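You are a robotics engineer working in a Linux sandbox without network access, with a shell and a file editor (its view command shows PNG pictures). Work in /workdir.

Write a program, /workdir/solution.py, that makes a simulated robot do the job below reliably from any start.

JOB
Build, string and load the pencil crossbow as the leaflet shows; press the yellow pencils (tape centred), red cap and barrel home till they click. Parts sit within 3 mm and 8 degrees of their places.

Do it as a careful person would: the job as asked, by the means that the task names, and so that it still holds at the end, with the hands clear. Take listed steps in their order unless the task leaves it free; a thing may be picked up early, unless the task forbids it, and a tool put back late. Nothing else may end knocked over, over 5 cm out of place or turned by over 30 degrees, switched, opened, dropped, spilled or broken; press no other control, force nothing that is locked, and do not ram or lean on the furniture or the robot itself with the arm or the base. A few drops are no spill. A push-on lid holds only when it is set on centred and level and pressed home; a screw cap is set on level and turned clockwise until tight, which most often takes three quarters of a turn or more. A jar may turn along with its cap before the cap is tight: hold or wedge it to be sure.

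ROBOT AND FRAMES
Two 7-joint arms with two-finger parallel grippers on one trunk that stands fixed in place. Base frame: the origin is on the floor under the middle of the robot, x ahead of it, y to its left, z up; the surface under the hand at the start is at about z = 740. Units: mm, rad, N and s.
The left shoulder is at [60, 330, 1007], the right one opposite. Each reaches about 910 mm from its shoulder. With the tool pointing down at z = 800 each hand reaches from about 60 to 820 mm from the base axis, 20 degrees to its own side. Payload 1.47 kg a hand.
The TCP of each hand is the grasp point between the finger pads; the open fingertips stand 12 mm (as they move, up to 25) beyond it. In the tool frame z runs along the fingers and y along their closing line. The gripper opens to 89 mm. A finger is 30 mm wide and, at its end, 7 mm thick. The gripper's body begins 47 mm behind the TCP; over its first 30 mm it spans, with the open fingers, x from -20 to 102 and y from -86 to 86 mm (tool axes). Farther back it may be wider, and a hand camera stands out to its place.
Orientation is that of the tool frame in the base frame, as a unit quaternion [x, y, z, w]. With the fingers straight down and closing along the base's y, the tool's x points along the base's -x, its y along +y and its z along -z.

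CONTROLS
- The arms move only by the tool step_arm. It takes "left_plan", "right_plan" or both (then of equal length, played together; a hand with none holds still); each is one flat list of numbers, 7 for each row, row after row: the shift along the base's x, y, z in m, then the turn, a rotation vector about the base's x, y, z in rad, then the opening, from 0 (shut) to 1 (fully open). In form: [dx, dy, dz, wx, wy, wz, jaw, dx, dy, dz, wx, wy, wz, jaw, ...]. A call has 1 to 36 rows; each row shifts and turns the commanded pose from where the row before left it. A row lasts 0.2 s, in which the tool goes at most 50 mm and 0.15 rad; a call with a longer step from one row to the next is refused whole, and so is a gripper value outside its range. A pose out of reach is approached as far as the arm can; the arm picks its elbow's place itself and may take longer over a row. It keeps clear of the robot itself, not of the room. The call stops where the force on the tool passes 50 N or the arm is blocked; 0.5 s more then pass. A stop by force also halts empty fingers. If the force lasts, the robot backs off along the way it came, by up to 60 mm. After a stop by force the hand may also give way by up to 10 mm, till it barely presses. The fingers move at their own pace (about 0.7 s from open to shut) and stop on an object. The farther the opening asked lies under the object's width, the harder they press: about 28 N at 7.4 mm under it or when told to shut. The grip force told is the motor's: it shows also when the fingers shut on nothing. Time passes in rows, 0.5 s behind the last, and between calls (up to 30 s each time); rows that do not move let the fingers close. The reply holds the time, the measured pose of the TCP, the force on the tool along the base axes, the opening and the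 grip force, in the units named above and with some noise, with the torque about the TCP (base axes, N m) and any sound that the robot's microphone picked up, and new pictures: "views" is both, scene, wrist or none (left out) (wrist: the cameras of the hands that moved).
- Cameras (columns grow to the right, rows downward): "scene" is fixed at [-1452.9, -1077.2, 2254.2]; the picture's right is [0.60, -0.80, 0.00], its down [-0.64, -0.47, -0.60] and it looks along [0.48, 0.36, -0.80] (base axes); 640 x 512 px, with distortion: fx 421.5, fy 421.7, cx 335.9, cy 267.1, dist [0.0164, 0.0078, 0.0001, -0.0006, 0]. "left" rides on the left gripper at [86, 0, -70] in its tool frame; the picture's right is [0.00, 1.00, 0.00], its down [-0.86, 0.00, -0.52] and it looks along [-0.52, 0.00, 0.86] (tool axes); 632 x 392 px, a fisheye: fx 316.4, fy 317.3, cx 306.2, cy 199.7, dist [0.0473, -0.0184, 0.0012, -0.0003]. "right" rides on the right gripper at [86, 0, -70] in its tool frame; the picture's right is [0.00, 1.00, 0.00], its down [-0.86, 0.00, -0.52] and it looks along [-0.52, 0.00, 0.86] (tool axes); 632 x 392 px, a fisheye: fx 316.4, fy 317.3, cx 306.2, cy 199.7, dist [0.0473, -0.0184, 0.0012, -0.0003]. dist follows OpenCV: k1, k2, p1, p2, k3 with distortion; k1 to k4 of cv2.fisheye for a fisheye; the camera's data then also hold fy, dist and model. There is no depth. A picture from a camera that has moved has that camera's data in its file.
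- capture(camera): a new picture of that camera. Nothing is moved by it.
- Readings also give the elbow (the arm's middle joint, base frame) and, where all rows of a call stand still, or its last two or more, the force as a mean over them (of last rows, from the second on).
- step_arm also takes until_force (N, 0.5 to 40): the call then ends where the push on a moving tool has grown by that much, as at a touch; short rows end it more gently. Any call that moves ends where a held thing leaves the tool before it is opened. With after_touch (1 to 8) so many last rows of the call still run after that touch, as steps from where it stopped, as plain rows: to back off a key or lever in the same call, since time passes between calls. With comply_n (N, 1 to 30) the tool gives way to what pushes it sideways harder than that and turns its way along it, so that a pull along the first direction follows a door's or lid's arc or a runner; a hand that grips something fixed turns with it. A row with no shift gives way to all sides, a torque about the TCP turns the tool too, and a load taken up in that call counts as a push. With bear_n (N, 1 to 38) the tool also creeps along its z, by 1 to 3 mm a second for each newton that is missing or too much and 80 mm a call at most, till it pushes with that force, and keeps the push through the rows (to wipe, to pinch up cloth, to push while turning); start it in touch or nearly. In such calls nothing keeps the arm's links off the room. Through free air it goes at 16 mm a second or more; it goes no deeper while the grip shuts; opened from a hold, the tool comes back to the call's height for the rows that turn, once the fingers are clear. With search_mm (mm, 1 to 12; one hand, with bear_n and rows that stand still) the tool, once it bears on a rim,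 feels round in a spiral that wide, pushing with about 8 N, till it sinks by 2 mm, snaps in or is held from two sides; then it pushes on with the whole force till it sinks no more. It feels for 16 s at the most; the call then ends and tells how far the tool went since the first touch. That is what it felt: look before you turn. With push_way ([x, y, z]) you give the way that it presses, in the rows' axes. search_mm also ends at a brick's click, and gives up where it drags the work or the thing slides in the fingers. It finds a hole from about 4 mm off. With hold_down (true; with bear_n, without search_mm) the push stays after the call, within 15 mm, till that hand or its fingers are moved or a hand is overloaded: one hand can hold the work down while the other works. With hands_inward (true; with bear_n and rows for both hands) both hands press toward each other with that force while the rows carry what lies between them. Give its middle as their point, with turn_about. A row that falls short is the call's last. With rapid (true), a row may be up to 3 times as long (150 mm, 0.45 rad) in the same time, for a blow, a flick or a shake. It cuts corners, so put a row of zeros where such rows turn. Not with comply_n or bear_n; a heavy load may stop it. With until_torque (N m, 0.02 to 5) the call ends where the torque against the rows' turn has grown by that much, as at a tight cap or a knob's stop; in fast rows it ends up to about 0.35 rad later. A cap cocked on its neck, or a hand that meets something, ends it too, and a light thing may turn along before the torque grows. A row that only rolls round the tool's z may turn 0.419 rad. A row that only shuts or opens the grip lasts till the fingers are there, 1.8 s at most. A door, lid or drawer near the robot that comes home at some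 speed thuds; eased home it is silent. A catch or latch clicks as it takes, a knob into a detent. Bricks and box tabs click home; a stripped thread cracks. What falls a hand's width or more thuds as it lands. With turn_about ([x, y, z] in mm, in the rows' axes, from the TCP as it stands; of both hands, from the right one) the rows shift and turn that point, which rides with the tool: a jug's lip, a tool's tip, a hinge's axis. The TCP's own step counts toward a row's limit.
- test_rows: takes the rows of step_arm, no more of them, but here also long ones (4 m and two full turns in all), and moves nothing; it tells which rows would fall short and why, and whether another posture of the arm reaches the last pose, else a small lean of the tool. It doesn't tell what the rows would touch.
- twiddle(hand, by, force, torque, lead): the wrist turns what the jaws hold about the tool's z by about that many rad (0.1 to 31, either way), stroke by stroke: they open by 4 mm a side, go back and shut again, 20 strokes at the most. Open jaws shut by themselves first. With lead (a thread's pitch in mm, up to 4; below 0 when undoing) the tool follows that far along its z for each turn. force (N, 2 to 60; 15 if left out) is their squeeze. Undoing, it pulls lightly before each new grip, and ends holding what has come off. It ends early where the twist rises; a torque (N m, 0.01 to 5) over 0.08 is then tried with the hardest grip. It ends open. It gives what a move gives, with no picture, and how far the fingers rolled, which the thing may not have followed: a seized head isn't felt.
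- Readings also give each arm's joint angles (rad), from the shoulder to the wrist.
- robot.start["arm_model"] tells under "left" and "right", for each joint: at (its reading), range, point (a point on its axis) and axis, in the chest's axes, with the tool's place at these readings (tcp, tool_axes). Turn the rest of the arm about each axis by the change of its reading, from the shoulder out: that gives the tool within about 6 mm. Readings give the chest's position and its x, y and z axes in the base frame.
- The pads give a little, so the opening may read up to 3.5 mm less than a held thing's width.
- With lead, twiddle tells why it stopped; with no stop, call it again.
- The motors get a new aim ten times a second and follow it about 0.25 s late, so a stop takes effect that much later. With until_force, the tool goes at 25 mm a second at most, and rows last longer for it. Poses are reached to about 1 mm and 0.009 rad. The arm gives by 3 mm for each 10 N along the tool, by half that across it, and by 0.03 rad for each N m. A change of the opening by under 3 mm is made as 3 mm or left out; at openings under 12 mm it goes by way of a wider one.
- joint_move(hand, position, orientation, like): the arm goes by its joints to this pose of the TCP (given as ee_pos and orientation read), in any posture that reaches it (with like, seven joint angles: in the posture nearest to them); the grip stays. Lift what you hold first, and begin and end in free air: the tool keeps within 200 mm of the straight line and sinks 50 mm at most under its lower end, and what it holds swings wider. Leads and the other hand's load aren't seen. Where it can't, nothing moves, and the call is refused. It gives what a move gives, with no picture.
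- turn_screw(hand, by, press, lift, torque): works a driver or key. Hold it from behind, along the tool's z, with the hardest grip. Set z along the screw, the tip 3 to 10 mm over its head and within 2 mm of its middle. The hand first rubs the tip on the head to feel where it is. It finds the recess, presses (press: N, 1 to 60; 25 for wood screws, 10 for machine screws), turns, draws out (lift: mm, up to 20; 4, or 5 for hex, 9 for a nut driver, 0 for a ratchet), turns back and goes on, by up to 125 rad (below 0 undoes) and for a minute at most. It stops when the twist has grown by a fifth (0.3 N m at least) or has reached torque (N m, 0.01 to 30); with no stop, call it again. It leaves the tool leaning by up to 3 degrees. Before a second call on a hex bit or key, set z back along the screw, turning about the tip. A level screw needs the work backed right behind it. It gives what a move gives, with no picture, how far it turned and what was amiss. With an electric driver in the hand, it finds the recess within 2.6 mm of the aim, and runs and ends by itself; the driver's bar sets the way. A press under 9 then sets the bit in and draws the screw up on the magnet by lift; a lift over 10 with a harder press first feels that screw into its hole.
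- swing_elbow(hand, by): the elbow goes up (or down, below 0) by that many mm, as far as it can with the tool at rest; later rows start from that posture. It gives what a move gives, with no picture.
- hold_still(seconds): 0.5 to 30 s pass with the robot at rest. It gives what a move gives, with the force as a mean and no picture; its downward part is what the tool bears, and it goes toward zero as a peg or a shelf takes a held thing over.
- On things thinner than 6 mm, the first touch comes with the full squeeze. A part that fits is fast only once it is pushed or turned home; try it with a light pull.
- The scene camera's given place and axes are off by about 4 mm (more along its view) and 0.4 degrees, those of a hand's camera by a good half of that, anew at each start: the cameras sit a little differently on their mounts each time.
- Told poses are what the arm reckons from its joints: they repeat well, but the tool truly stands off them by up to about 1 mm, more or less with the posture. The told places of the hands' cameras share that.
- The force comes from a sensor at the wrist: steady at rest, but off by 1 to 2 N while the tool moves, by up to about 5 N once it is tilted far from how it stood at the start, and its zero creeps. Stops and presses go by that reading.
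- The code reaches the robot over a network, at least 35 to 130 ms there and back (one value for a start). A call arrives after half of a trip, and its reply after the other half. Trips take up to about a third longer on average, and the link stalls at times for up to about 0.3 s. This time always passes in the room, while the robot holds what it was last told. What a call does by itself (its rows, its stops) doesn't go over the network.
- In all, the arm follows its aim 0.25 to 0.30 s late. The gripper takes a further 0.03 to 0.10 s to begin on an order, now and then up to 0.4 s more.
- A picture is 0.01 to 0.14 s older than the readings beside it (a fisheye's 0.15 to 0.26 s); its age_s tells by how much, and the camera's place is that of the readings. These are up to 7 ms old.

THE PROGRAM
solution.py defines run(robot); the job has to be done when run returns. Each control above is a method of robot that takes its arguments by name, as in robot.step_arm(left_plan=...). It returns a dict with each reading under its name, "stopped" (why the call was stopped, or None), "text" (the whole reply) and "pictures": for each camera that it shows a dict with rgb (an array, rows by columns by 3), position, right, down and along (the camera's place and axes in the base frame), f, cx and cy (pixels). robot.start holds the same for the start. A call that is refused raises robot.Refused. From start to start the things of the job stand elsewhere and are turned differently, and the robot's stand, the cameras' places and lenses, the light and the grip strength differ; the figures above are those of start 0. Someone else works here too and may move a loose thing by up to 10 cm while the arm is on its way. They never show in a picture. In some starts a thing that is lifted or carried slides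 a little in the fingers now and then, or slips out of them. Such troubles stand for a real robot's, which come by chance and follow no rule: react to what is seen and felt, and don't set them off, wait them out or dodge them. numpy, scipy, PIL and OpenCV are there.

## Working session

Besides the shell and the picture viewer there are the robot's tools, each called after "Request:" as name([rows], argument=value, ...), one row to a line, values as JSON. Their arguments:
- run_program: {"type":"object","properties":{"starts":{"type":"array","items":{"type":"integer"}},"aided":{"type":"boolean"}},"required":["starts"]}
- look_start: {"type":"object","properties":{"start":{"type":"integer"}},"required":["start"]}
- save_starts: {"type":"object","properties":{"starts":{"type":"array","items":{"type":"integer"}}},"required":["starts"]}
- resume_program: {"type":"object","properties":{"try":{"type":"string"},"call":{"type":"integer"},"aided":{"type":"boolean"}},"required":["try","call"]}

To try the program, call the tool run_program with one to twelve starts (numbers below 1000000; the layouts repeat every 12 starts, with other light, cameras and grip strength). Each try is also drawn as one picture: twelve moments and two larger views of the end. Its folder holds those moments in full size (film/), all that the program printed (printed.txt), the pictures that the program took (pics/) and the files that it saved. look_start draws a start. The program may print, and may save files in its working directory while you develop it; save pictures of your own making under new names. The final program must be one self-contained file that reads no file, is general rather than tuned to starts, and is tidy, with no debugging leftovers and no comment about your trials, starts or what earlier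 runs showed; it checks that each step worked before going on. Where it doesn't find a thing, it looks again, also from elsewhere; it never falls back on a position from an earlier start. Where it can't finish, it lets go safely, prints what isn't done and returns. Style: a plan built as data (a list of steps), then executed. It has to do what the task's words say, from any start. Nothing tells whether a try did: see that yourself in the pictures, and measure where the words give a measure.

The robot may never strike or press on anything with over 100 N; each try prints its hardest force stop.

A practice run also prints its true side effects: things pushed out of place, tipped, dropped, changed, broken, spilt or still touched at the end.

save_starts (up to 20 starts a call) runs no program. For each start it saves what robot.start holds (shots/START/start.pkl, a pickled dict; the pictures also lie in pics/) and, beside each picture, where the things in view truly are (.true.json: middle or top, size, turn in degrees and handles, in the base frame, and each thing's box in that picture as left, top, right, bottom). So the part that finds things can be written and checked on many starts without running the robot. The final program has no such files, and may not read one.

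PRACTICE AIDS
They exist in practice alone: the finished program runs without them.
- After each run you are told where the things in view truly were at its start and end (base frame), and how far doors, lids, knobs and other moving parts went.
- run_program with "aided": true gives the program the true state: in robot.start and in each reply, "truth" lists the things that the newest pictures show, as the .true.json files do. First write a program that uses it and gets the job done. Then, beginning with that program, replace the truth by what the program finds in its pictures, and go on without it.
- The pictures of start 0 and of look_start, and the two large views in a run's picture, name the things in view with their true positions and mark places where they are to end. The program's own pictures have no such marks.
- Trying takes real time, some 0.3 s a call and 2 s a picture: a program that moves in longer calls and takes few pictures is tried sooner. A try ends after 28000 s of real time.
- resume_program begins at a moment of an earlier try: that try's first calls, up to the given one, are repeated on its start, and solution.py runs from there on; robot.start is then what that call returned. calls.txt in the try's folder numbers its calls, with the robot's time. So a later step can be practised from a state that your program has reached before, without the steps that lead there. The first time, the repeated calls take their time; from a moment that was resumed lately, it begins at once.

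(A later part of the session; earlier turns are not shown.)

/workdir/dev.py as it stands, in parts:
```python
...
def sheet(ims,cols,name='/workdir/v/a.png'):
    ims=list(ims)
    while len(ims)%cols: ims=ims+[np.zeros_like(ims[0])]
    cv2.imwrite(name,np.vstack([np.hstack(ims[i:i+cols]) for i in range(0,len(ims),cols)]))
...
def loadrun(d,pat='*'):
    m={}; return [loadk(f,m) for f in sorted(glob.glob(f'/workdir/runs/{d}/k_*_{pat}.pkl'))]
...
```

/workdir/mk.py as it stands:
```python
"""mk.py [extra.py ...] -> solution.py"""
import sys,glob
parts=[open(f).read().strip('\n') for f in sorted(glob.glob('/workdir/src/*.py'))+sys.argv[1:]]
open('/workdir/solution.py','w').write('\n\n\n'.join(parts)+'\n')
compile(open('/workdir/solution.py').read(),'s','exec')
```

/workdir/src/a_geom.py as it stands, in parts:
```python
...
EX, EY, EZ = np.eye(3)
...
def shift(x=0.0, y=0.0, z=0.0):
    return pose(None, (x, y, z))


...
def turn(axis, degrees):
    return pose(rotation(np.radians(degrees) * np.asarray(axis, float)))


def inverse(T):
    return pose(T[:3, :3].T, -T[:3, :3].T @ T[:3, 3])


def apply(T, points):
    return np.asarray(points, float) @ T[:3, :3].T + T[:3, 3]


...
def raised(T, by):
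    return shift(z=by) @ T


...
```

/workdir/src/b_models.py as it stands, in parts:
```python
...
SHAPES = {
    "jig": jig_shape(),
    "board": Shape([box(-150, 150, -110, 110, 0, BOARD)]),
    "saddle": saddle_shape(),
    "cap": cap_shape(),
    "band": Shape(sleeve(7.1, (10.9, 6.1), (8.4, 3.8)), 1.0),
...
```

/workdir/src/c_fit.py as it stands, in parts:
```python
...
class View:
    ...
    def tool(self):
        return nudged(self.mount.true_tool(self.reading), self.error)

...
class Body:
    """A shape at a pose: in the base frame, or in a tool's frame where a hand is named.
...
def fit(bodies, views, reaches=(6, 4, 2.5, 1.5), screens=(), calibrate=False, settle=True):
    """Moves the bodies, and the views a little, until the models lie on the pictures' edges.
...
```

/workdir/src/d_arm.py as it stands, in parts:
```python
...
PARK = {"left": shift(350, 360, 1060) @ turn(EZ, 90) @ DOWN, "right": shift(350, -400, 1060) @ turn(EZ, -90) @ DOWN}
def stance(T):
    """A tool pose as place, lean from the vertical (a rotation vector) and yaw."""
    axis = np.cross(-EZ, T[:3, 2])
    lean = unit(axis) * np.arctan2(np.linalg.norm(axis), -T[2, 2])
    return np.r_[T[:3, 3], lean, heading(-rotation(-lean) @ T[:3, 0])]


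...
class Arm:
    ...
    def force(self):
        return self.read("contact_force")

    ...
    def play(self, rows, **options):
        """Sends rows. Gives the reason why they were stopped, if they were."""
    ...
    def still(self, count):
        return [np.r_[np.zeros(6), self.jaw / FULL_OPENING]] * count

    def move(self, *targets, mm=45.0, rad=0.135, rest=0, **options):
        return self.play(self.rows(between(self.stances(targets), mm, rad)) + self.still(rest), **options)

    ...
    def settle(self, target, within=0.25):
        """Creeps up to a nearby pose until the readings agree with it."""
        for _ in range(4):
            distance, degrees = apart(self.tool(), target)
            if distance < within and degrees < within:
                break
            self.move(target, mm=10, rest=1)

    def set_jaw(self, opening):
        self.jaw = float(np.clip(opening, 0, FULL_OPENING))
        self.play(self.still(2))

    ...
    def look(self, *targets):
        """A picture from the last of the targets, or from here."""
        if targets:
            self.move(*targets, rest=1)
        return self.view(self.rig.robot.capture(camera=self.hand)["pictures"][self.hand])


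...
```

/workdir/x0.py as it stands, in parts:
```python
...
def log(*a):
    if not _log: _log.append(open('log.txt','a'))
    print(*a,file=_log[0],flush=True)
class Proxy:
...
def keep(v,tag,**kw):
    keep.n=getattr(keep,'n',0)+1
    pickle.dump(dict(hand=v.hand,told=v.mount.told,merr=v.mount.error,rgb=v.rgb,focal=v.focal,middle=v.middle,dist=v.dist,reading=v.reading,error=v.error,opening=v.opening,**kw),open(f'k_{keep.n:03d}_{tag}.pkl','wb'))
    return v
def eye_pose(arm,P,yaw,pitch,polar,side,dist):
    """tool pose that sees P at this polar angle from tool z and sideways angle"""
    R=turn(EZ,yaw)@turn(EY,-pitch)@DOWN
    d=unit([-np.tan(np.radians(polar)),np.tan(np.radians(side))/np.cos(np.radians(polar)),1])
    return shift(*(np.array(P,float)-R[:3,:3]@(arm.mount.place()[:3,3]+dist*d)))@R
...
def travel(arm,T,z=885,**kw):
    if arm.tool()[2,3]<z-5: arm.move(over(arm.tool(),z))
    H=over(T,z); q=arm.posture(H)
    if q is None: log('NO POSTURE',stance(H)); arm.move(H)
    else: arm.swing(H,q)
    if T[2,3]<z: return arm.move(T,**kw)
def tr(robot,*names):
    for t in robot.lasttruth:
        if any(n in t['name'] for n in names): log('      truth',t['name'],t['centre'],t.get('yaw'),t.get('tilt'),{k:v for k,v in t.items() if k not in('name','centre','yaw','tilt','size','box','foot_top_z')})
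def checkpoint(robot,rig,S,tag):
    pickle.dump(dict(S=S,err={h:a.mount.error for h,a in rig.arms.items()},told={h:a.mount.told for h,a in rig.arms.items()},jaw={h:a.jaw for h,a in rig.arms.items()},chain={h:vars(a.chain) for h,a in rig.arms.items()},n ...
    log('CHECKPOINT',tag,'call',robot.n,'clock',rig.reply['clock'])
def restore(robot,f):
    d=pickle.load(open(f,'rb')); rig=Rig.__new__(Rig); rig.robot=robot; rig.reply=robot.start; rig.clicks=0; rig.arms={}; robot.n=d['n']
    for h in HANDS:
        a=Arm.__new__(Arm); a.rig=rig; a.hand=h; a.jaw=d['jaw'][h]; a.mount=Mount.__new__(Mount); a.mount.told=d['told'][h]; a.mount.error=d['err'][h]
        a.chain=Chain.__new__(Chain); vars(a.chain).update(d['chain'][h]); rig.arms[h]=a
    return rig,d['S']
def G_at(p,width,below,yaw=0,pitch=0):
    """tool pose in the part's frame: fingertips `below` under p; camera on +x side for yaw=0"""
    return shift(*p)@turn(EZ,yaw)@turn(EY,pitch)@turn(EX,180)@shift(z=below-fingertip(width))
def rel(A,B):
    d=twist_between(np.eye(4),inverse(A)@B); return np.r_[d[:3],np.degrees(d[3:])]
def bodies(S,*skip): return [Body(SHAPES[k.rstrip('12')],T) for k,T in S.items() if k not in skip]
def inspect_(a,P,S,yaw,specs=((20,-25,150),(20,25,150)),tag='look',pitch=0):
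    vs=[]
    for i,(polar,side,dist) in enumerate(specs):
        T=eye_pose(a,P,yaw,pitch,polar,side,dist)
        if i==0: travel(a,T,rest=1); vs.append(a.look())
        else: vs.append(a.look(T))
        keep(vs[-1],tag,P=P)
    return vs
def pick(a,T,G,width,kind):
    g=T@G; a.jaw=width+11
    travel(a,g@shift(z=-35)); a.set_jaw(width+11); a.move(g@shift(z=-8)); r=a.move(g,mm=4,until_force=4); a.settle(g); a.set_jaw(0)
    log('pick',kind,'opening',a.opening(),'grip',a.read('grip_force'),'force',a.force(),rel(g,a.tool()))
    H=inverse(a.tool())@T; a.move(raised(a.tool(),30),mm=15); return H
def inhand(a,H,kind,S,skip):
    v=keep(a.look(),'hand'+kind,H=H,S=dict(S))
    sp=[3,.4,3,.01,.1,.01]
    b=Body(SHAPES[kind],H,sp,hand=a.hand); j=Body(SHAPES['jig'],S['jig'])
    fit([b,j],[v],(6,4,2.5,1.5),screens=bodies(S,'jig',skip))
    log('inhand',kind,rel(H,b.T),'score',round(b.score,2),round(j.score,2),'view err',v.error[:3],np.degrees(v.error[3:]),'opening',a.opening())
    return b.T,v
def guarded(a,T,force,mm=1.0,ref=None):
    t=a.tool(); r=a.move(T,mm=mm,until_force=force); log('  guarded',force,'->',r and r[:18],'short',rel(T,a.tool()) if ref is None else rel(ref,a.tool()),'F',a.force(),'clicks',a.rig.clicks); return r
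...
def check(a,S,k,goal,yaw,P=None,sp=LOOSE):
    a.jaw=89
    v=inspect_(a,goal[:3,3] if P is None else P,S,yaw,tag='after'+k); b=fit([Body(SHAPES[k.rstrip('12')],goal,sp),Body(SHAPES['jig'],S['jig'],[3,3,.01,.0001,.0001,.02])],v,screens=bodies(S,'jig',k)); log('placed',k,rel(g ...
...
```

View /workdir/v/a.png

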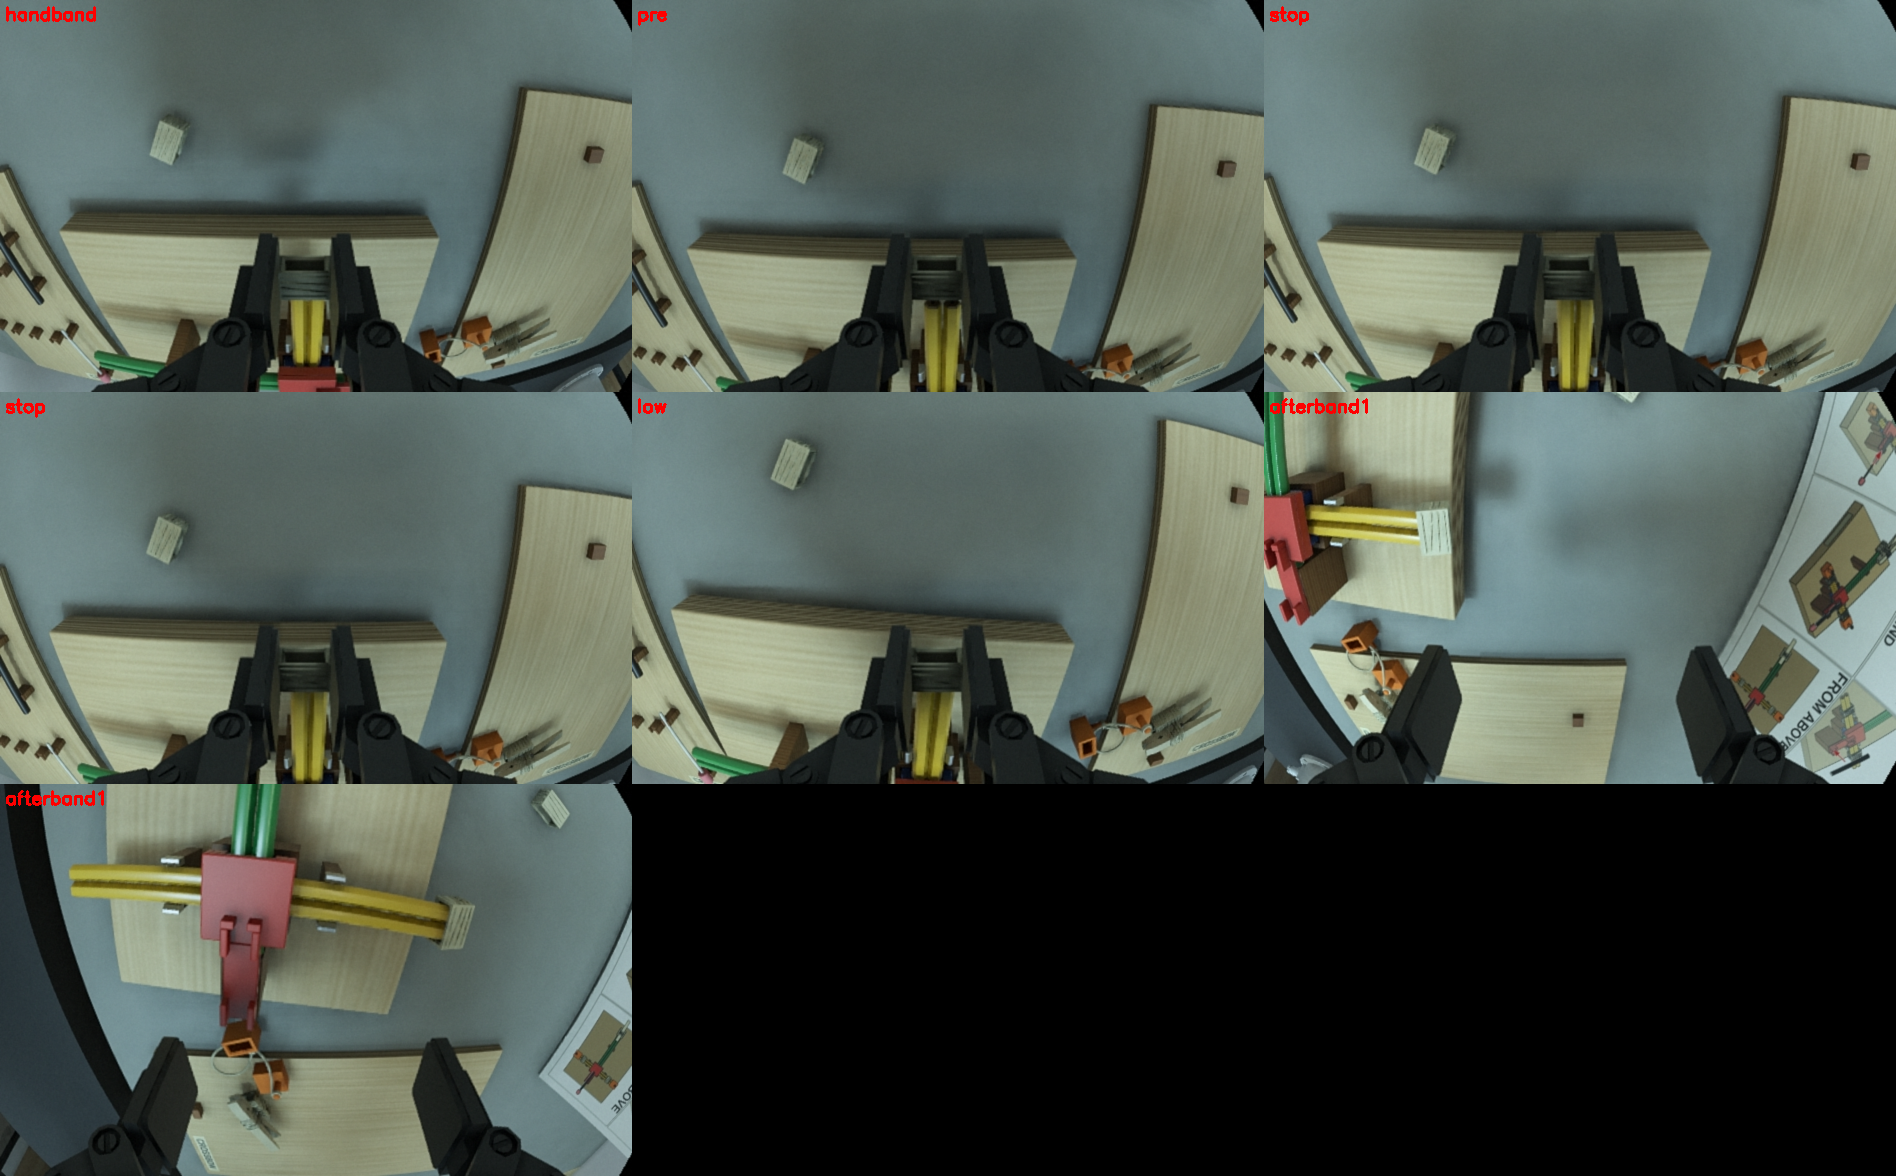

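```bash
cd /workdir && cat >> x0.py <<'EOF'
FLAT=[30,30,.3,.001,.001,.5]
def rejig(a,S,yaw,P=(0,0,60),names=('cap','yellow1','yellow2','green1','green2')):
    a.jaw=89; J=S['jig']; v=inspect_(a,apply(J,P),S,yaw,tag='rejig')
    b=fit([Body(SHAPES['jig'],J,[10,10,.01,.0001,.0001,.1])],v,screens=bodies(S,'jig')); log('jig moved',rel(J,b.T),round(b.score,2))
    M=b.T@inverse(J); S['jig']=b.T
    for k in S:
        if k!='jig' and apply(inverse(J),S[k][:3,3])[2]>45: S[k]=M@S[k]
    return b.T
def feel(a):
    a.play(a.still(3)); return a.force()
def slide(a,H,goal,dist,step=1.5,limit=3.5,soft=True):
    """push along goal's -x from dist to 0; log force in goal axes"""
    F0=feel(a); Rg=goal[:3,:3]; bad=0
    for i in range(80):
        p=rel(goal,a.tool()@H); F=Rg.T@(a.force()-F0); log('   slide',p,'F',F)
        if p[0]<.3: return True
        if F[0]>limit: return False
        d=np.array([-min(step if p[0]>dist-14 else 3*step,p[0]),0,0])
        if soft: d[1:]=np.where(np.abs(F[1:])>.4,F[1:]*[.12,.2],0)
        a.play([np.r_[Rg@d/1000,0,0,0,a.jaw/89]]+a.still(3))
EOF
cat > x1.py <<'EOF'
def run(robot):
    t0=time.time()
    robot=Proxy(robot); rig,S=restore(robot,'/workdir/runs/012_start0/cp_cappressed.pkl'); L,R=rig.arms['left'],rig.arms['right']
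    J=rejig(R,S,-90); S['cap']=J@shift(z=62.1)
    R.jaw=89; v=inspect_(R,[405,-88,755],S,0,tag='findband')
    b=fit([Body(SHAPES['band'],shift(405,-88,755.1),FLAT)],v); B=b.T; log('band',B[:3],b.score)
    H=pick(R,B,G_at((0,0,0),21.8,4,yaw=0)@shift(5,0,0),21.8,'band')
    goal=J@shift(0,53.8,56.9)@turn(EZ,90)
    top=raised(goal@shift(24),9.56)
    travel(R,raised(top@inverse(H),5),rest=1); H2,_=inhand(R,H,'band',S,'band')
    R.settle(raised(top@inverse(H),2.5)); guarded(R,raised(top@inverse(H),-4),1.5,mm=.5,ref=top@inverse(H)); tr(robot,'band')
    p=rel(top,R.tool()@H); log('touch',p,'H2 says',rel(top,R.tool()@H2)); H=H@shift(z=-p[2])
    R.move(raised(R.tool(),3))
    d=87.5-53.8+7.1+3; pre=goal@shift(d)
    R.move(raised(pre@inverse(H),13),mm=15); R.move(pre@inverse(H),mm=8); R.settle(pre@inverse(H),.15)
    v=keep(R.look(),'pre',H=H,S=dict(S))
    bs=[Body(SHAPES['band'],H,[1,.5,.1,.01,.02,.01],hand='right')]+[Body(SHAPES['yellow'],S[k],[1,1,.1,.001,.001,.01]) for k in ('yellow1','yellow2')]
    fit(bs,[v],(3,2,1.5),screens=bodies(S,'yellow1','yellow2'),settle=False)
    log('band seen',rel(goal,v.tool()@bs[0].T),[rel(goal,b.T) for b in bs[1:]],[b.score for b in bs])
    checkpoint(robot,rig,dict(S,H=H),'bandheld')
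    slide(R,H,goal,d)
    keep(R.look(),'low'); R.set_jaw(30); R.move(raised(R.tool(),40))
    check(R,S,'band1',goal,-90); tr(robot,'band','jig')
    checkpoint(robot,rig,S,'band1')
    log('real',time.time()-t0,'sim',rig.reply['clock'],'calls',robot.n)
EOF
python mk.py x0.py x1.py
```

```text
(no output)
```

Request:
resume_program(try="012_start0", call=297, aided=true)

```text
start 0: the program ran to its end; ended at 462 s after 63 calls; force stops 0; side effects: none; picture: runs/013_start0/film.png
truly, at the start (base frame, mm): crossbow jig middle [391.0, 184.0, 774.0], turned -94.0 degrees; stock pencil middle [384.0, 457.0, 765.0], turned 2.0 degrees; stock pencil middle [385.0, 417.0, 765.0], turned 2.0 degrees; cross saddle middle [350.0, -267.0, 750.0], turned -61.0 degrees; wound band middle [530.0, 202.0, 746.0], turned -32.0 degrees; wound band middle [405.0, -88.0, 755.0], turned -90.0 degrees; banded clothes peg middle [334.0, -55.0, 763.0], turned 116.0 degrees; string tip middle [333.0, 24.0, 751.0], turned 16.0 degrees; string tip middle [350.0, -7.0, 763.0], turned 101.0 degrees; eraser-tipped dart middle [320.0, 375.0, 766.0], turned -178.0 degrees; taped pencil middle [382.0, 537.0, 765.0], turned -88.0 degrees; taped pencil middle [383.0, 497.0, 765.0], turned -88.0 degrees; cross cap middle [551.0, -160.0, 754.0], turned 111.0 degrees; short barrel middle [446.0, 378.0, 765.0], turned 2.0 degrees; clip board middle [400.0, -103.0, 750.0], turned -90.0 degrees; bowstring middle [327.0, 5.0, 753.0]
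truly, at the end (base frame, mm): crossbow jig middle [389.0, 182.0, 774.0], turned -95.0 degrees; stock pencil middle [386.0, 200.0, 804.0], turned 85.0 degrees; stock pencil middle [395.0, 200.0, 804.0], turned 85.0 degrees; wound band middle [530.0, 202.0, 746.0], turned -32.0 degrees; wound band middle [461.0, 130.0, 796.0], turned -95.0 degrees; banded clothes peg middle [334.0, -55.0, 763.0], turned 116.0 degrees; string tip middle [333.0, 24.0, 751.0], turned 16.0 degrees; string tip middle [350.0, -7.0, 763.0], turned 101.0 degrees; eraser-tipped dart middle [320.0, 375.0, 766.0], turned -178.0 degrees; taped pencil middle [385.0, 141.0, 797.0], turned -95.0 degrees; taped pencil middle [385.0, 133.0, 797.0], turned -95.0 degrees; cross cap middle [384.0, 118.0, 810.0], turned -95.0 degrees; short barrel middle [446.0, 378.0, 765.0], turned 2.0 degrees; bowstring middle [327.0, 5.0, 753.0]; clip board middle [400.0, -103.0, 750.0], turned -90.0 degrees; pencil board middle [374.0, 457.0, 753.0], turned -88.0 degrees
```

```bash
cd /workdir && cat runs/013_start0/log.txt
```

```text
jig moved [ 1.6  -0.57 -0.   -0.   -0.   -0.12] 0.58
band [[  1.    -0.    -0.   404.93]
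 [  0.     1.    -0.   -87.96]
 [  0.     0.     1.   755.2 ]] 0.8151970557212419
pick band opening 20.9 grip 27.9 force [-0.1  0.1  0.2] [-0.13 -0.17  0.2  -0.34 -0.35 -0.29]
inhand band [ 0.    0.35  0.31 -0.06 -0.48  0.02] score 0.66 0.62 view err [0.25 0.44 0.74] [ 0.05 -0.01 -0.06] opening 20.9
  guarded 1.5 -> stopped in row 9 ( short [ 0.19 -0.18  0.34  0.06  0.01  0.11] F [-0.2  0.2  0.5] clicks 0
      truth wound band [530.0, 202.0, 746.0] -32.0 0 {}
      truth wound band [465.0, 132.0, 806.0] -94.0 0 {}
      truth banded clothes peg [334.0, -55.0, 763.0] 116.0 0 {}
touch [ 0.19  0.21 -0.34  0.06 -0.01 -0.11] H2 says [ 0.19  0.56 -0.03  0.   -0.5  -0.1 ]
band seen [43.96 -0.49 -0.01 -0.31  0.14  0.06] [array([-53.8 ,  -4.26,  -0.4 ,  -0.  ,   0.  ,  -0.07]), array([-53.8 ,   4.06,  -0.4 ,   0.  ,  -0.  ,   0.08])] [np.float64(0.5839131528951638), np.float64(0.5079797670131337), np.float64(0.6146043686727394)]
CHECKPOINT bandheld call 338 clock 435.0
   slide [44.07 -0.47  0.09 -0.3   0.32  0.  ] F [0. 0. 0.]
   slide [42.65 -0.37  0.09 -0.3   0.32  0.  ] F [ 0.  -0.  -0.1]
   slide [41.14 -0.28  0.19 -0.3   0.32  0.  ] F [-0.09 -0.21 -0.1 ]
   slide [39.74 -0.28  0.09 -0.3   0.32  0.  ] F [-0.11  0.09 -0.  ]
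   slide [38.55 -0.47  0.09 -0.3   0.32  0.  ] F [ 1.2  -0.01  0.  ]
   slide [37.83 -0.98  0.28 -0.18  0.21 -0.11] F [ 2.87  0.51 -0.3 ]
   slide [35.51 -0.84 -0.12 -0.41  0.2   0.  ] F [ 2.2  -1.34  0.3 ]
   slide [34.01 -0.91 -0.22 -0.29  0.2   0.  ] F [ 2.34 -0.43  0.  ]
   slide [32.31 -0.93  0.08 -0.29  0.2   0.  ] F [ 2.35 -0.53 -0.3 ]
   slide [31.01 -0.93 -0.02 -0.29  0.2   0.  ] F [ 2.34 -0.43 -0.2 ]
   slide [29.31 -1.05  0.08 -0.29  0.2   0.  ] F [ 2.53 -0.32 -0.1 ]
   slide [25.09 -0.95  0.08 -0.29  0.2  -0.11] F [ 2.83 -0.29 -0.3 ]
   slide [21.68 -1.69  0.07 -0.29  0.09 -0.23] F [ 3.7  -1.23  0.  ]
placed band1 [ 0.   -0.14  0.24 -1.03  1.6   0.4 ] 0.12
      truth crossbow jig [389.0, 182.0, 774.0] -95.0 0 {}
      truth wound band [530.0, 202.0, 746.0] -32.0 0 {}
      truth wound band [461.0, 130.0, 796.0] -95.0 0 {}
      truth banded clothes peg [334.0, -55.0, 763.0] 116.0 0 {}
CHECKPOINT band1 call 360 clock 462.2
real 98.33072638511658 sim 462.2 calls 360
```

```bash
cd /workdir && cat >> x0.py <<'EOF'
def hold(a,T,force=15):
    a.jaw=0; travel(a,raised(T,8)); a.set_jaw(0); a.move(raised(T,-4),mm=2,until_force=3)
    a.play(a.still(8),bear_n=force,hold_down=True); log('hold',rel(T,a.tool()),a.force(),a.rig.reply['text'][:200])
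EOF
cat > x1.py <<'EOF'
def run(robot):
    t0=time.time()
    robot=Proxy(robot); rig,S=restore(robot,'/workdir/runs/013_start0/cp_band1.pkl'); L,R=rig.arms['left'],rig.arms['right']
    J=S['jig']; S['band1']=J@shift(0,76,56.6)@turn(EZ,90)
    hold(L,J@G_at((-140,-50,26),0,0,yaw=180,pitch=-20))
    J=rejig(R,S,-90); log('left force',L.force())
    check(R,S,'band1',S['band1'],-90,sp=[10,.5,.5,.01,.01,.01]); B=S['band1']
    g=B@G_at((0,0,0),21.8,4,yaw=0)@shift(5,0,0); R.jaw=33
    travel(R,g@shift(z=-35)); R.set_jaw(33); R.move(g@shift(z=-8)); R.settle(g); R.set_jaw(0); H=inverse(R.tool())@B; log('regrip',R.force())
    goal=J@shift(0,53.8,56.6)@turn(EZ,90)
    slide(R,H,goal,60,step=1,limit=12); log('left force',L.force())
    R.set_jaw(30); R.move(raised(R.tool(),40)); check(R,S,'band1',goal,-90); tr(robot,'band','jig')
    L.move(raised(L.tool(),40)); travel(L,PARK['left'])
    checkpoint(robot,rig,S,'band1home')
    R.jaw=89; v=inspect_(R,[350,-7,760],S,0,tag='findtip')
    bs=[fit([Body(SHAPES['tip'],shift(350,-7,755.7)@turn(EZ,101+a),FLAT)],v,(8,6,4,3,2)) for a in (0,90,180,270)]; log([b.score for b in bs])
    B=max(bs,key=lambda b:b.score).T; log(B)
    H=pick(R,B,G_at((0,0,0),23,4,yaw=180),23,'tip')
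    checkpoint(robot,rig,dict(S,H=H),'tipheld')
    T=eye_pose(L,[345,10,830],-90,55,30,0,230); travel(L,T)
    F0=feel(R)
    for i in range(8):
        R.move(raised(R.tool(),25),mm=8,rest=3); keep(L.look(),'hang'); log('z',(R.tool()@H)[:3,3],R.force()-F0); tr(robot,'string')
    keep(R.look(),'hang')
    checkpoint(robot,rig,dict(S,H=H),'tiphung')
    log('real',time.time()-t0,'sim',rig.reply['clock'],'calls',robot.n)
EOF
python mk.py x0.py x1.py
```

```text
(no output)
```

Request:
resume_program(try="013_start0", call=360, aided=true)

```text
start 0: the program ran to its end; ended at 579 s after 85 calls; force stops 4, the hardest at 61 N; side effects: none; picture: runs/014_start0/film.png
truly, at the start (base frame, mm): crossbow jig middle [391.0, 184.0, 774.0], turned -94.0 degrees; stock pencil middle [384.0, 457.0, 765.0], turned 2.0 degrees; stock pencil middle [385.0, 417.0, 765.0], turned 2.0 degrees; cross saddle middle [350.0, -267.0, 750.0], turned -61.0 degrees; wound band middle [530.0, 202.0, 746.0], turned -32.0 degrees; wound band middle [405.0, -88.0, 755.0], turned -90.0 degrees; banded clothes peg middle [334.0, -55.0, 763.0], turned 116.0 degrees; string tip middle [333.0, 24.0, 751.0], turned 16.0 degrees; string tip middle [350.0, -7.0, 763.0], turned 101.0 degrees; eraser-tipped dart middle [320.0, 375.0, 766.0], turned -178.0 degrees; taped pencil middle [382.0, 537.0, 765.0], turned -88.0 degrees; taped pencil middle [383.0, 497.0, 765.0], turned -88.0 degrees; cross cap middle [551.0, -160.0, 754.0], turned 111.0 degrees; short barrel middle [446.0, 378.0, 765.0], turned 2.0 degrees; clip board middle [400.0, -103.0, 750.0], turned -90.0 degrees; bowstring middle [327.0, 5.0, 753.0]
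truly, at the end (base frame, mm): crossbow jig middle [389.0, 19.0, 774.0], turned -91.0 degrees; stock pencil middle [385.0, 38.0, 804.0], turned 89.0 degrees; stock pencil middle [393.0, 38.0, 804.0], turned 89.0 degrees; cross saddle middle [389.0, -26.0, 798.0], turned -91.0 degrees; wound band middle [530.0, 202.0, 746.0], turned -32.0 degrees; wound band middle [441.0, -27.0, 796.0], turned -90.0 degrees; banded clothes peg middle [339.0, -189.0, 763.0], turned 126.0 degrees; string tip middle [331.0, -115.0, 752.0], turned -1.0 degrees; string tip middle [347.0, -140.0, 763.0], turned 110.0 degrees; eraser-tipped dart middle [320.0, 375.0, 766.0], turned -178.0 degrees; taped pencil middle [388.0, -22.0, 797.0], turned -91.0 degrees; taped pencil middle [388.0, -30.0, 797.0], turned -91.0 degrees; cross cap middle [388.0, -45.0, 810.0], turned -91.0 degrees; short barrel middle [446.0, 378.0, 765.0], turned 2.0 degrees; bowstring middle [317.0, -133.0, 754.0]; clip board middle [414.0, -226.0, 750.0], turned -79.0 degrees
```

```bash
cd /workdir && cat runs/014_start0/log.txt; python -c "
from dev import *
colour_map=lambda v,c:None
vs=loadrun('014_start0','hang')
ims=[cv2.putText(np.ascontiguousarray(v.rgb[:,:,::-1]),v.tag,(5,20),0,.6,(0,0,255),2) for v in vs]
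sheet(ims,3)
"
```

```text
   # 365 473.6 {'left hand out of reach, approached as far as the arm can': "row 1 (row 1: the arm would meet the robot's body; short by 0.0 mm and 0.0 rad)"}
hold [ 4.57  0.56 -6.42 -0.65 -0.95 -0.69] [-1.5  3.2  3.7] clock: 473.6
left_ee_pos: [347.5, 273.9, 796.3]
left_orientation: [0.719, 0.675, 0.126, -0.108]
left_contact_force: [-1.5, 3.2, 3.7]
left_still pressing with: 15
left_ft_torque: [-0.75, -0.29, -0.06]

   # 366 474.5 {'stopped': 'stopped in row 1 (left hand): the arm was blocked (hand on the other arm); the commanded pose is now the measured one', 'right hand out of reach, approached as far as the arm can': 'row 1 (row 1: the arm would meet the other arm; short by 34.0 mm and 0.0 rad)'}
   # 370 477.7 {'right hand out of reach, approached as far as the arm can': 'row 2 (row 2: the arm would meet the other arm; short by 25.0 mm and 0.0 rad)'}
jig moved [ 0.84 -2.28 -0.   -0.    0.   -0.6 ] 0.73
left force [-7.9 -1.  19.7]
   # 372 478.7 {'right hand out of reach, approached as far as the arm can': 'row 1 (row 1: the arm would meet the other arm; short by 26.0 mm and 0.0 rad)'}
placed band1 [ 1.31 -0.17  0.14 -0.01  0.05  0.15] 0.73
regrip [0.1 0.8 0.2]
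   slide [23.41 -0.18  0.14 -0.01  0.05  0.15] F [0. 0. 0.]
   slide [22.6  -0.21  0.42  0.11 -0.17  0.15] F [ 1.88  1.46 -0.  ]
   slide [17.9  -0.25 -0.26 -0.01  0.05  0.26] F [-0.15 -0.61  0.2 ]
   slide [14.79 -0.31  0.04 -0.01  0.05  0.26] F [-0.31 -1.13 -0.4 ]
   slide [11.87 -0.25  0.14 -0.01  0.05  0.26] F [-0.31 -1.13 -0.2 ]
   slide [ 8.76 -0.21  0.24 -0.01  0.05  0.26] F [-0.41 -1.14 -0.3 ]
   slide [ 5.85 -0.16  0.44 -0.01  0.05  0.26] F [-0.22 -0.92 -0.1 ]
   slide [ 3.13 -0.08  0.34 -0.01  0.05  0.26] F [-0.31 -1.03  0.  ]
   slide [-0.26 -0.37 -0.06 -0.01  0.05  0.26] F [-0.63 -0.86 -0.2 ]
left force [-4.4 -0.5 18. ]
   # 403 518.0 {'right hand out of reach, approached as far as the arm can': 'row 3 (row 3: the arm would meet the other arm; short by 9.0 mm and 0.0 rad)'}
placed band1 [-0.98  0.21  0.25  0.37  0.66  0.42] 0.79
      truth crossbow jig [389.0, 182.0, 774.0] -95.0 0 {}
      truth wound band [530.0, 202.0, 746.0] -32.0 0 {}
      truth wound band [438.0, 132.0, 796.0] -94.0 0 {}
      truth banded clothes peg [334.0, -55.0, 763.0] 116.0 0 {}
CHECKPOINT band1home call 407 clock 524.3
[np.float64(0.3009851547495356), np.float64(0.37972272085499925), np.float64(0.3135661597610874), np.float64(0.3200221255562971)]
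[[ -0.98   0.19   0.   349.81]
 [ -0.19  -0.98   0.    -7.43]
 [  0.     0.     1.   755.65]
 [  0.     0.     0.     1.  ]]
   # 416 538.9 {'stopped': 'stopped in row 2 (right hand): the force on the tool passed its limit at 50 N (the readings are from after the stop); the commanded pose is now the measured one'}
   # 418 541.0 {'stopped': 'stopped in row 2 (right hand): the force on the tool passed its limit at 57 N (the readings are from after the stop); the commanded pose is now the measured one'}
   # 420 543.2 {'stopped': 'stopped in row 4 (right hand): the force on the tool passed its limit at 61 N (the readings are from after the stop); the commanded pose is now the measured one'}
   # 421 545.0 {'stopped': 'stopped in row 7 (right hand): the force on the tool passed its limit at 50 N (the readings are from after the stop); the commanded pose is now the measured one'}
pick tip opening 50.5 grip 10.2 force [-13.2  18.8  30.4] [  1.83 -11.    -5.77  -0.08   0.91  -0.34]
CHECKPOINT tipheld call 425 clock 555.6
z [351.49 -26.17 791.62] [ 0.5  0.  -0.1]
      truth string tip [331.0, -115.0, 751.0] -1.0 90 {}
      truth string tip [347.0, -140.0, 763.0] 110.0 0 {}
      truth bowstring [317.0, -133.0, 754.0] None None {'corners': [[293.0, -128.0, 749.0], [299.0, -149.0, 750.0], [349.0, -139.0, 775.0], [331.0, -123.0, 758.0]], 'top_z': 775.0}
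z [351.75 -26.42 816.14] [ 1.  -2.3  0.3]
      truth string tip [331.0, -115.0, 752.0] -1.0 90 {}
      truth string tip [347.0, -140.0, 763.0] 110.0 0 {}
      truth bowstring [317.0, -133.0, 754.0] None None {'corners': [[293.0, -128.0, 749.0], [299.0, -149.0, 750.0], [349.0, -139.0, 775.0], [331.0, -123.0, 758.0]], 'top_z': 775.0}
z [351.35 -26.42 841.14] [ 0.9 -2.   0.2]
      truth string tip [331.0, -115.0, 752.0] -1.0 90 {}
      truth string tip [347.0, -140.0, 763.0] 110.0 0 {}
      truth bowstring [317.0, -133.0, 754.0] None None {'corners': [[293.0, -128.0, 749.0], [299.0, -149.0, 750.0], [349.0, -139.0, 775.0], [331.0, -123.0, 758.0]], 'top_z': 775.0}
z [351.15 -26.52 865.84] [ 1.  -2.2  0.2]
      truth string tip [331.0, -115.0, 752.0] -1.0 90 {}
      truth string tip [347.0, -140.0, 763.0] 110.0 0 {}
      truth bowstring [317.0, -133.0, 754.0] None None {'corners': [[293.0, -128.0, 749.0], [299.0, -149.0, 750.0], [349.0, -139.0, 775.0], [331.0, -123.0, 758.0]], 'top_z': 775.0}
z [351.15 -26.42 890.44] [ 0.9 -2.1  0.2]
      truth string tip [331.0, -115.0, 752.0] -1.0 90 {}
      truth string tip [347.0, -140.0, 763.0] 110.0 0 {}
      truth bowstring [317.0, -133.0, 754.0] None None {'corners': [[293.0, -128.0, 749.0], [299.0, -149.0, 750.0], [349.0, -139.0, 775.0], [331.0, -123.0, 758.0]], 'top_z': 775.0}
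z [351.15 -26.42 915.44] [ 1. -2.  0.]
      truth string tip [331.0, -115.0, 752.0] -1.0 90 {}
      truth string tip [347.0, -140.0, 763.0] 110.0 0 {}
      truth bowstring [317.0, -133.0, 754.0] None None {'corners': [[293.0, -128.0, 749.0], [299.0, -149.0, 750.0], [349.0, -139.0, 775.0], [331.0, -123.0, 758.0]], 'top_z': 775.0}
z [351.15 -26.12 940.44] [ 0.8 -2.1  0.1]
      truth string tip [331.0, -115.0, 752.0] -1.0 90 {}
      truth string tip [347.0, -140.0, 763.0] 110.0 0 {}
      truth bowstring [317.0, -133.0, 754.0] None None {'corners': [[293.0, -128.0, 749.0], [299.0, -149.0, 750.0], [349.0, -139.0, 775.0], [331.0, -123.0, 758.0]], 'top_z': 775.0}
z [351.05 -26.52 965.14] [ 0.9 -2.1  0.3]
      truth string tip [331.0, -115.0, 752.0] -1.0 90 {}
      truth string tip [347.0, -140.0, 763.0] 110.0 0 {}
      truth bowstring [317.0, -133.0, 754.0] None None {'corners': [[293.0, -128.0, 749.0], [299.0, -149.0, 750.0], [349.0, -139.0, 775.0], [331.0, -123.0, 758.0]], 'top_z': 775.0}
CHECKPOINT tiphung call 445 clock 578.8
real 200.18163418769836 sim 578.8 calls 445
```

View /workdir/runs/014_start0/film.png

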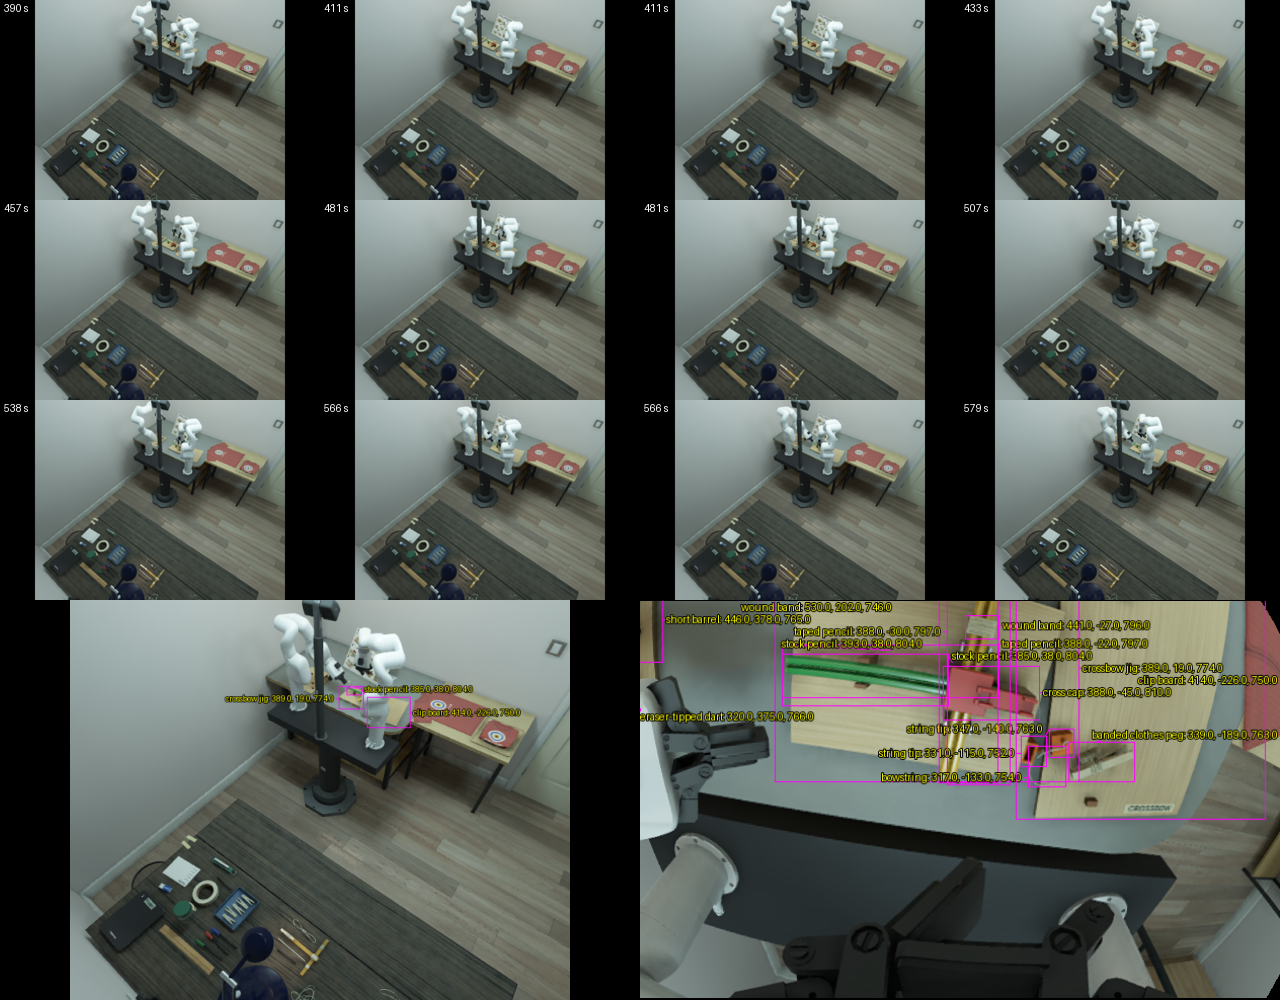

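```bash
cd /workdir && python -c "
from dev import *
colour_map=lambda v,c:None
vs=loadrun('014_start0')[:9]
for v in vs: print(v.tag,stance(v.reading))
ims=[cv2.putText(np.ascontiguousarray(v.rgb[:,:,::-1]),v.tag,(5,20),0,.6,(0,0,255),2) for v in vs]
sheet(ims,3)
"; sed -n 398,418p runs/014_start0/calls.txt; ls runs/014_start0 runs/014_start0/film
```

```text
rejig [447.8   96.3  856.4    0.    -0.01   0.   -90.01]
rejig [389.4  96.2 857.    0.    0.   -0.  -90. ]
afterband1 [522.3   88.9  853.3    0.    -0.     0.   -90.01]
afterband1 [395.7   89.3  852.6   -0.01  -0.01   0.   -89.98]
afterband1 [500.3   90.8  852.9   -0.    -0.01   0.   -89.64]
afterband1 [382.9   90.7  852.6   -0.     0.01   0.   -90.47]
findtip [390.5   59.   820.7    0.01  -0.01   0.     0.2 ]
findtip [394.3  -65.   821.6    0.02  -0.01   0.     0.06]
hang [347.   132.1  879.4   -0.96  -0.     0.   -89.95]
398 511.1 s step_arm
399 512.9 s step_arm
400 515.7 s joint_move
401 516.7 s step_arm
402 516.7 s capture
403 518.0 s step_arm
404 518.0 s capture
405 519.0 s step_arm
406 520.0 s step_arm
407 524.3 s joint_move
408 525.1 s step_arm
409 527.9 s joint_move
410 529.1 s step_arm
411 529.2 s capture
412 530.6 s step_arm
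413 530.7 s capture
414 532.7 s step_arm
415 537.8 s joint_move
416 538.9 s step_arm
417 539.9 s step_arm
418 541.0 s step_arm
runs/014_start0:
calls.txt
cp_band1home.pkl
cp_tipheld.pkl
cp_tiphung.pkl
film
film.png
k_001_rejig.pkl
k_002_rejig.pkl
k_003_afterband1.pkl
k_004_afterband1.pkl
k_005_afterband1.pkl
k_006_afterband1.pkl
k_007_findtip.pkl
k_008_findtip.pkl
k_009_hang.pkl
k_010_hang.pkl
k_011_hang.pkl
k_012_hang.pkl
k_013_hang.pkl
k_014_hang.pkl
k_015_hang.pkl
k_016_hang.pkl
k_017_hang.pkl
log.txt
pics
printed.txt
solution.py

runs/014_start0/film:
00_390s.png
01_411s.png
02_411s.png
03_433s.png
04_457s.png
05_481s.png
06_481s.png
07_507s.png
08_538s.png
09_566s.png
10_566s.png
11_579s.png
```

View /workdir/v/a.png

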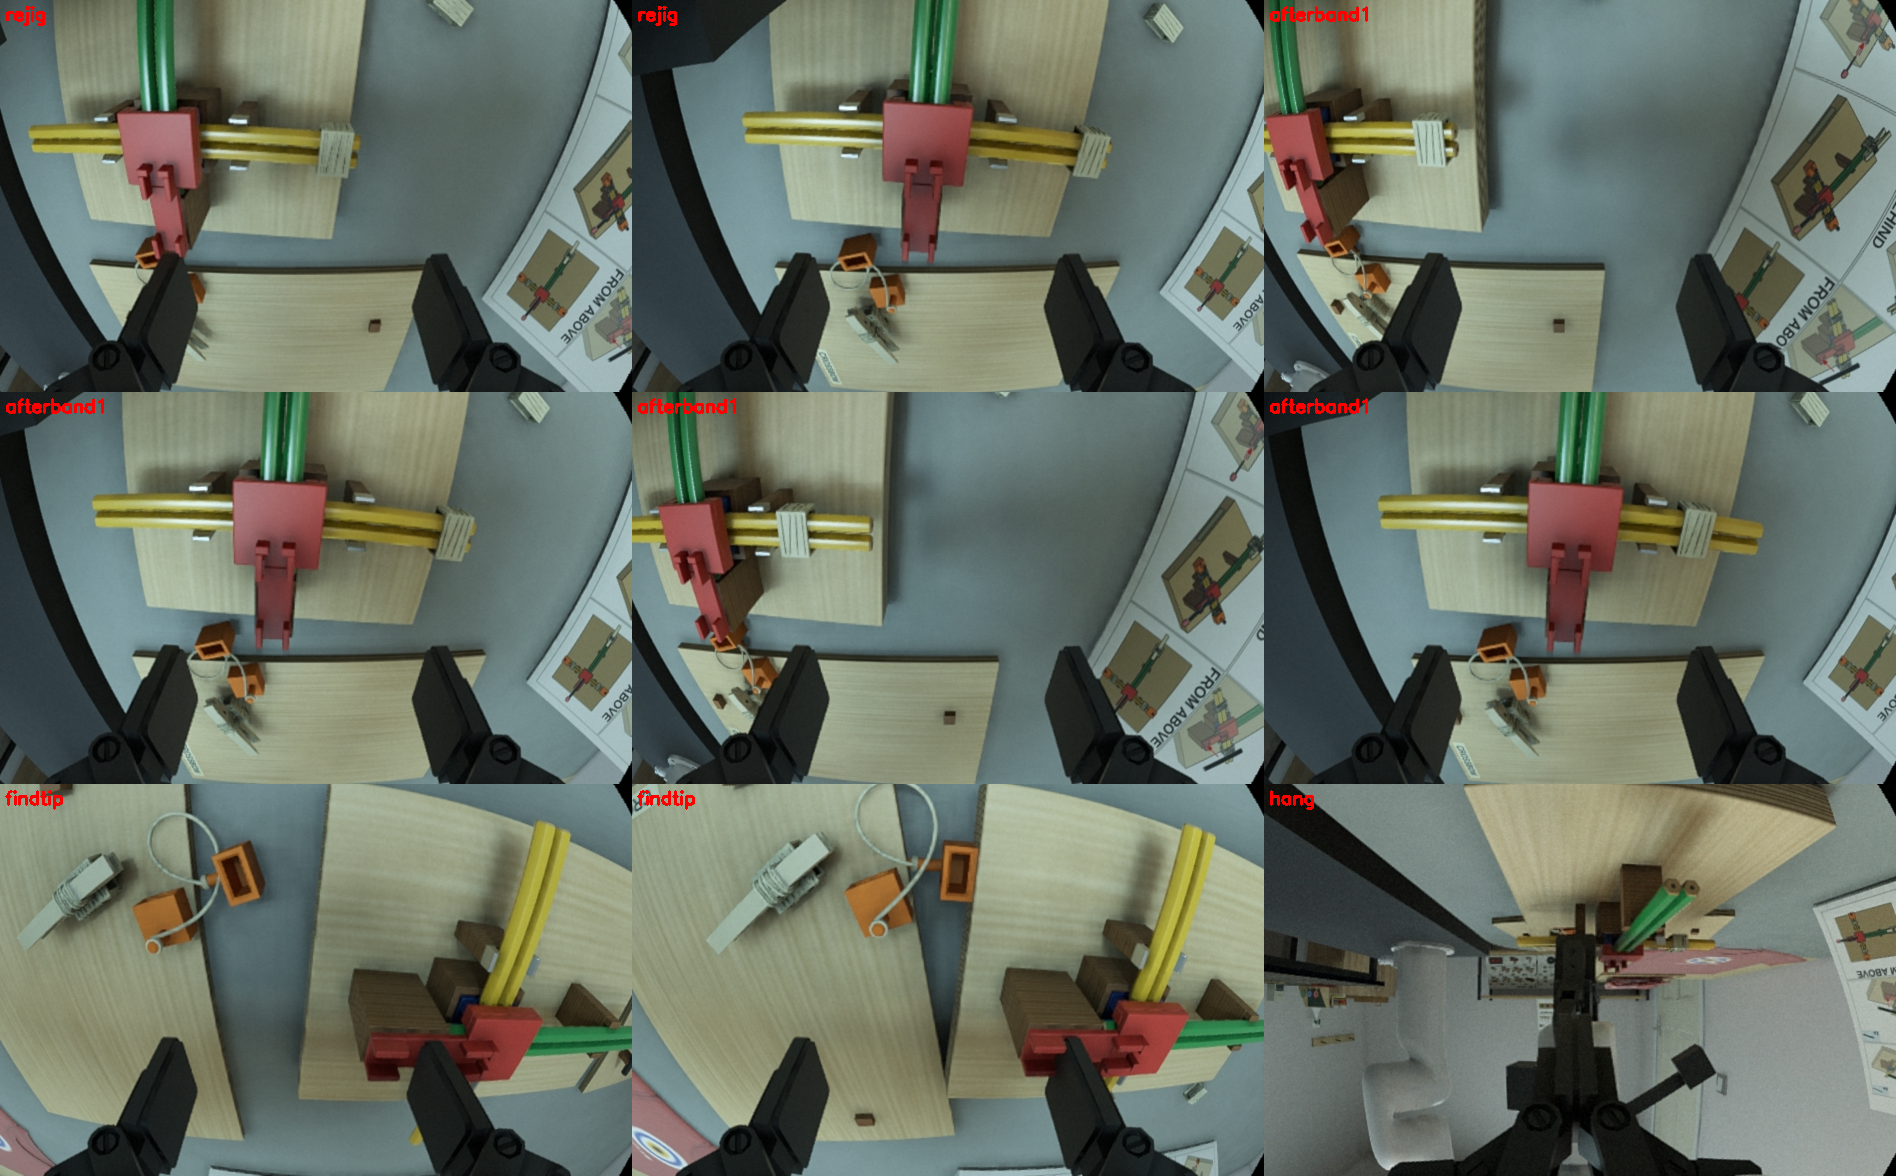

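```bash
cd /workdir && cat > x1.py <<'EOF'
def run(robot):
    t0=time.time()
    robot=Proxy(robot); rig,S=restore(robot,'/workdir/runs/014_start0/cp_band1home.pkl'); L,R=rig.arms['left'],rig.arms['right']
    J=S['jig']
    R.jaw=89; v=inspect_(R,[350,-7,760],S,0,((20,-25,185),(20,25,185)),tag='findtip')
    bs=[fit([Body(SHAPES['tip'],shift(350,-7,755.7)@turn(EZ,101+a),FLAT)],v,(8,6,4,3,2)) for a in (0,90,180,270)]; log([b.score for b in bs])
    B=max(bs,key=lambda b:b.score).T; log(B)
    H=pick(R,B,G_at((0,0,0),23,4,yaw=180),23,'tip')
    checkpoint(robot,rig,dict(S,H=H),'tipheld')
    T=eye_pose(L,[345,10,830],-90,55,30,0,280); travel(L,T)
    F0=feel(R)
    for i in range(8):
        R.move(raised(R.tool(),25),mm=8,rest=3); keep(L.look(),'hang'); log('z',(R.tool()@H)[:3,3],R.force()-F0); tr(robot,'string')
    keep(R.look(),'hang')
    checkpoint(robot,rig,dict(S,H=H),'tiphung')
    log('real',time.time()-t0,'sim',rig.reply['clock'],'calls',robot.n)
EOF
python mk.py x0.py x1.py
```

```text
(no output)
```

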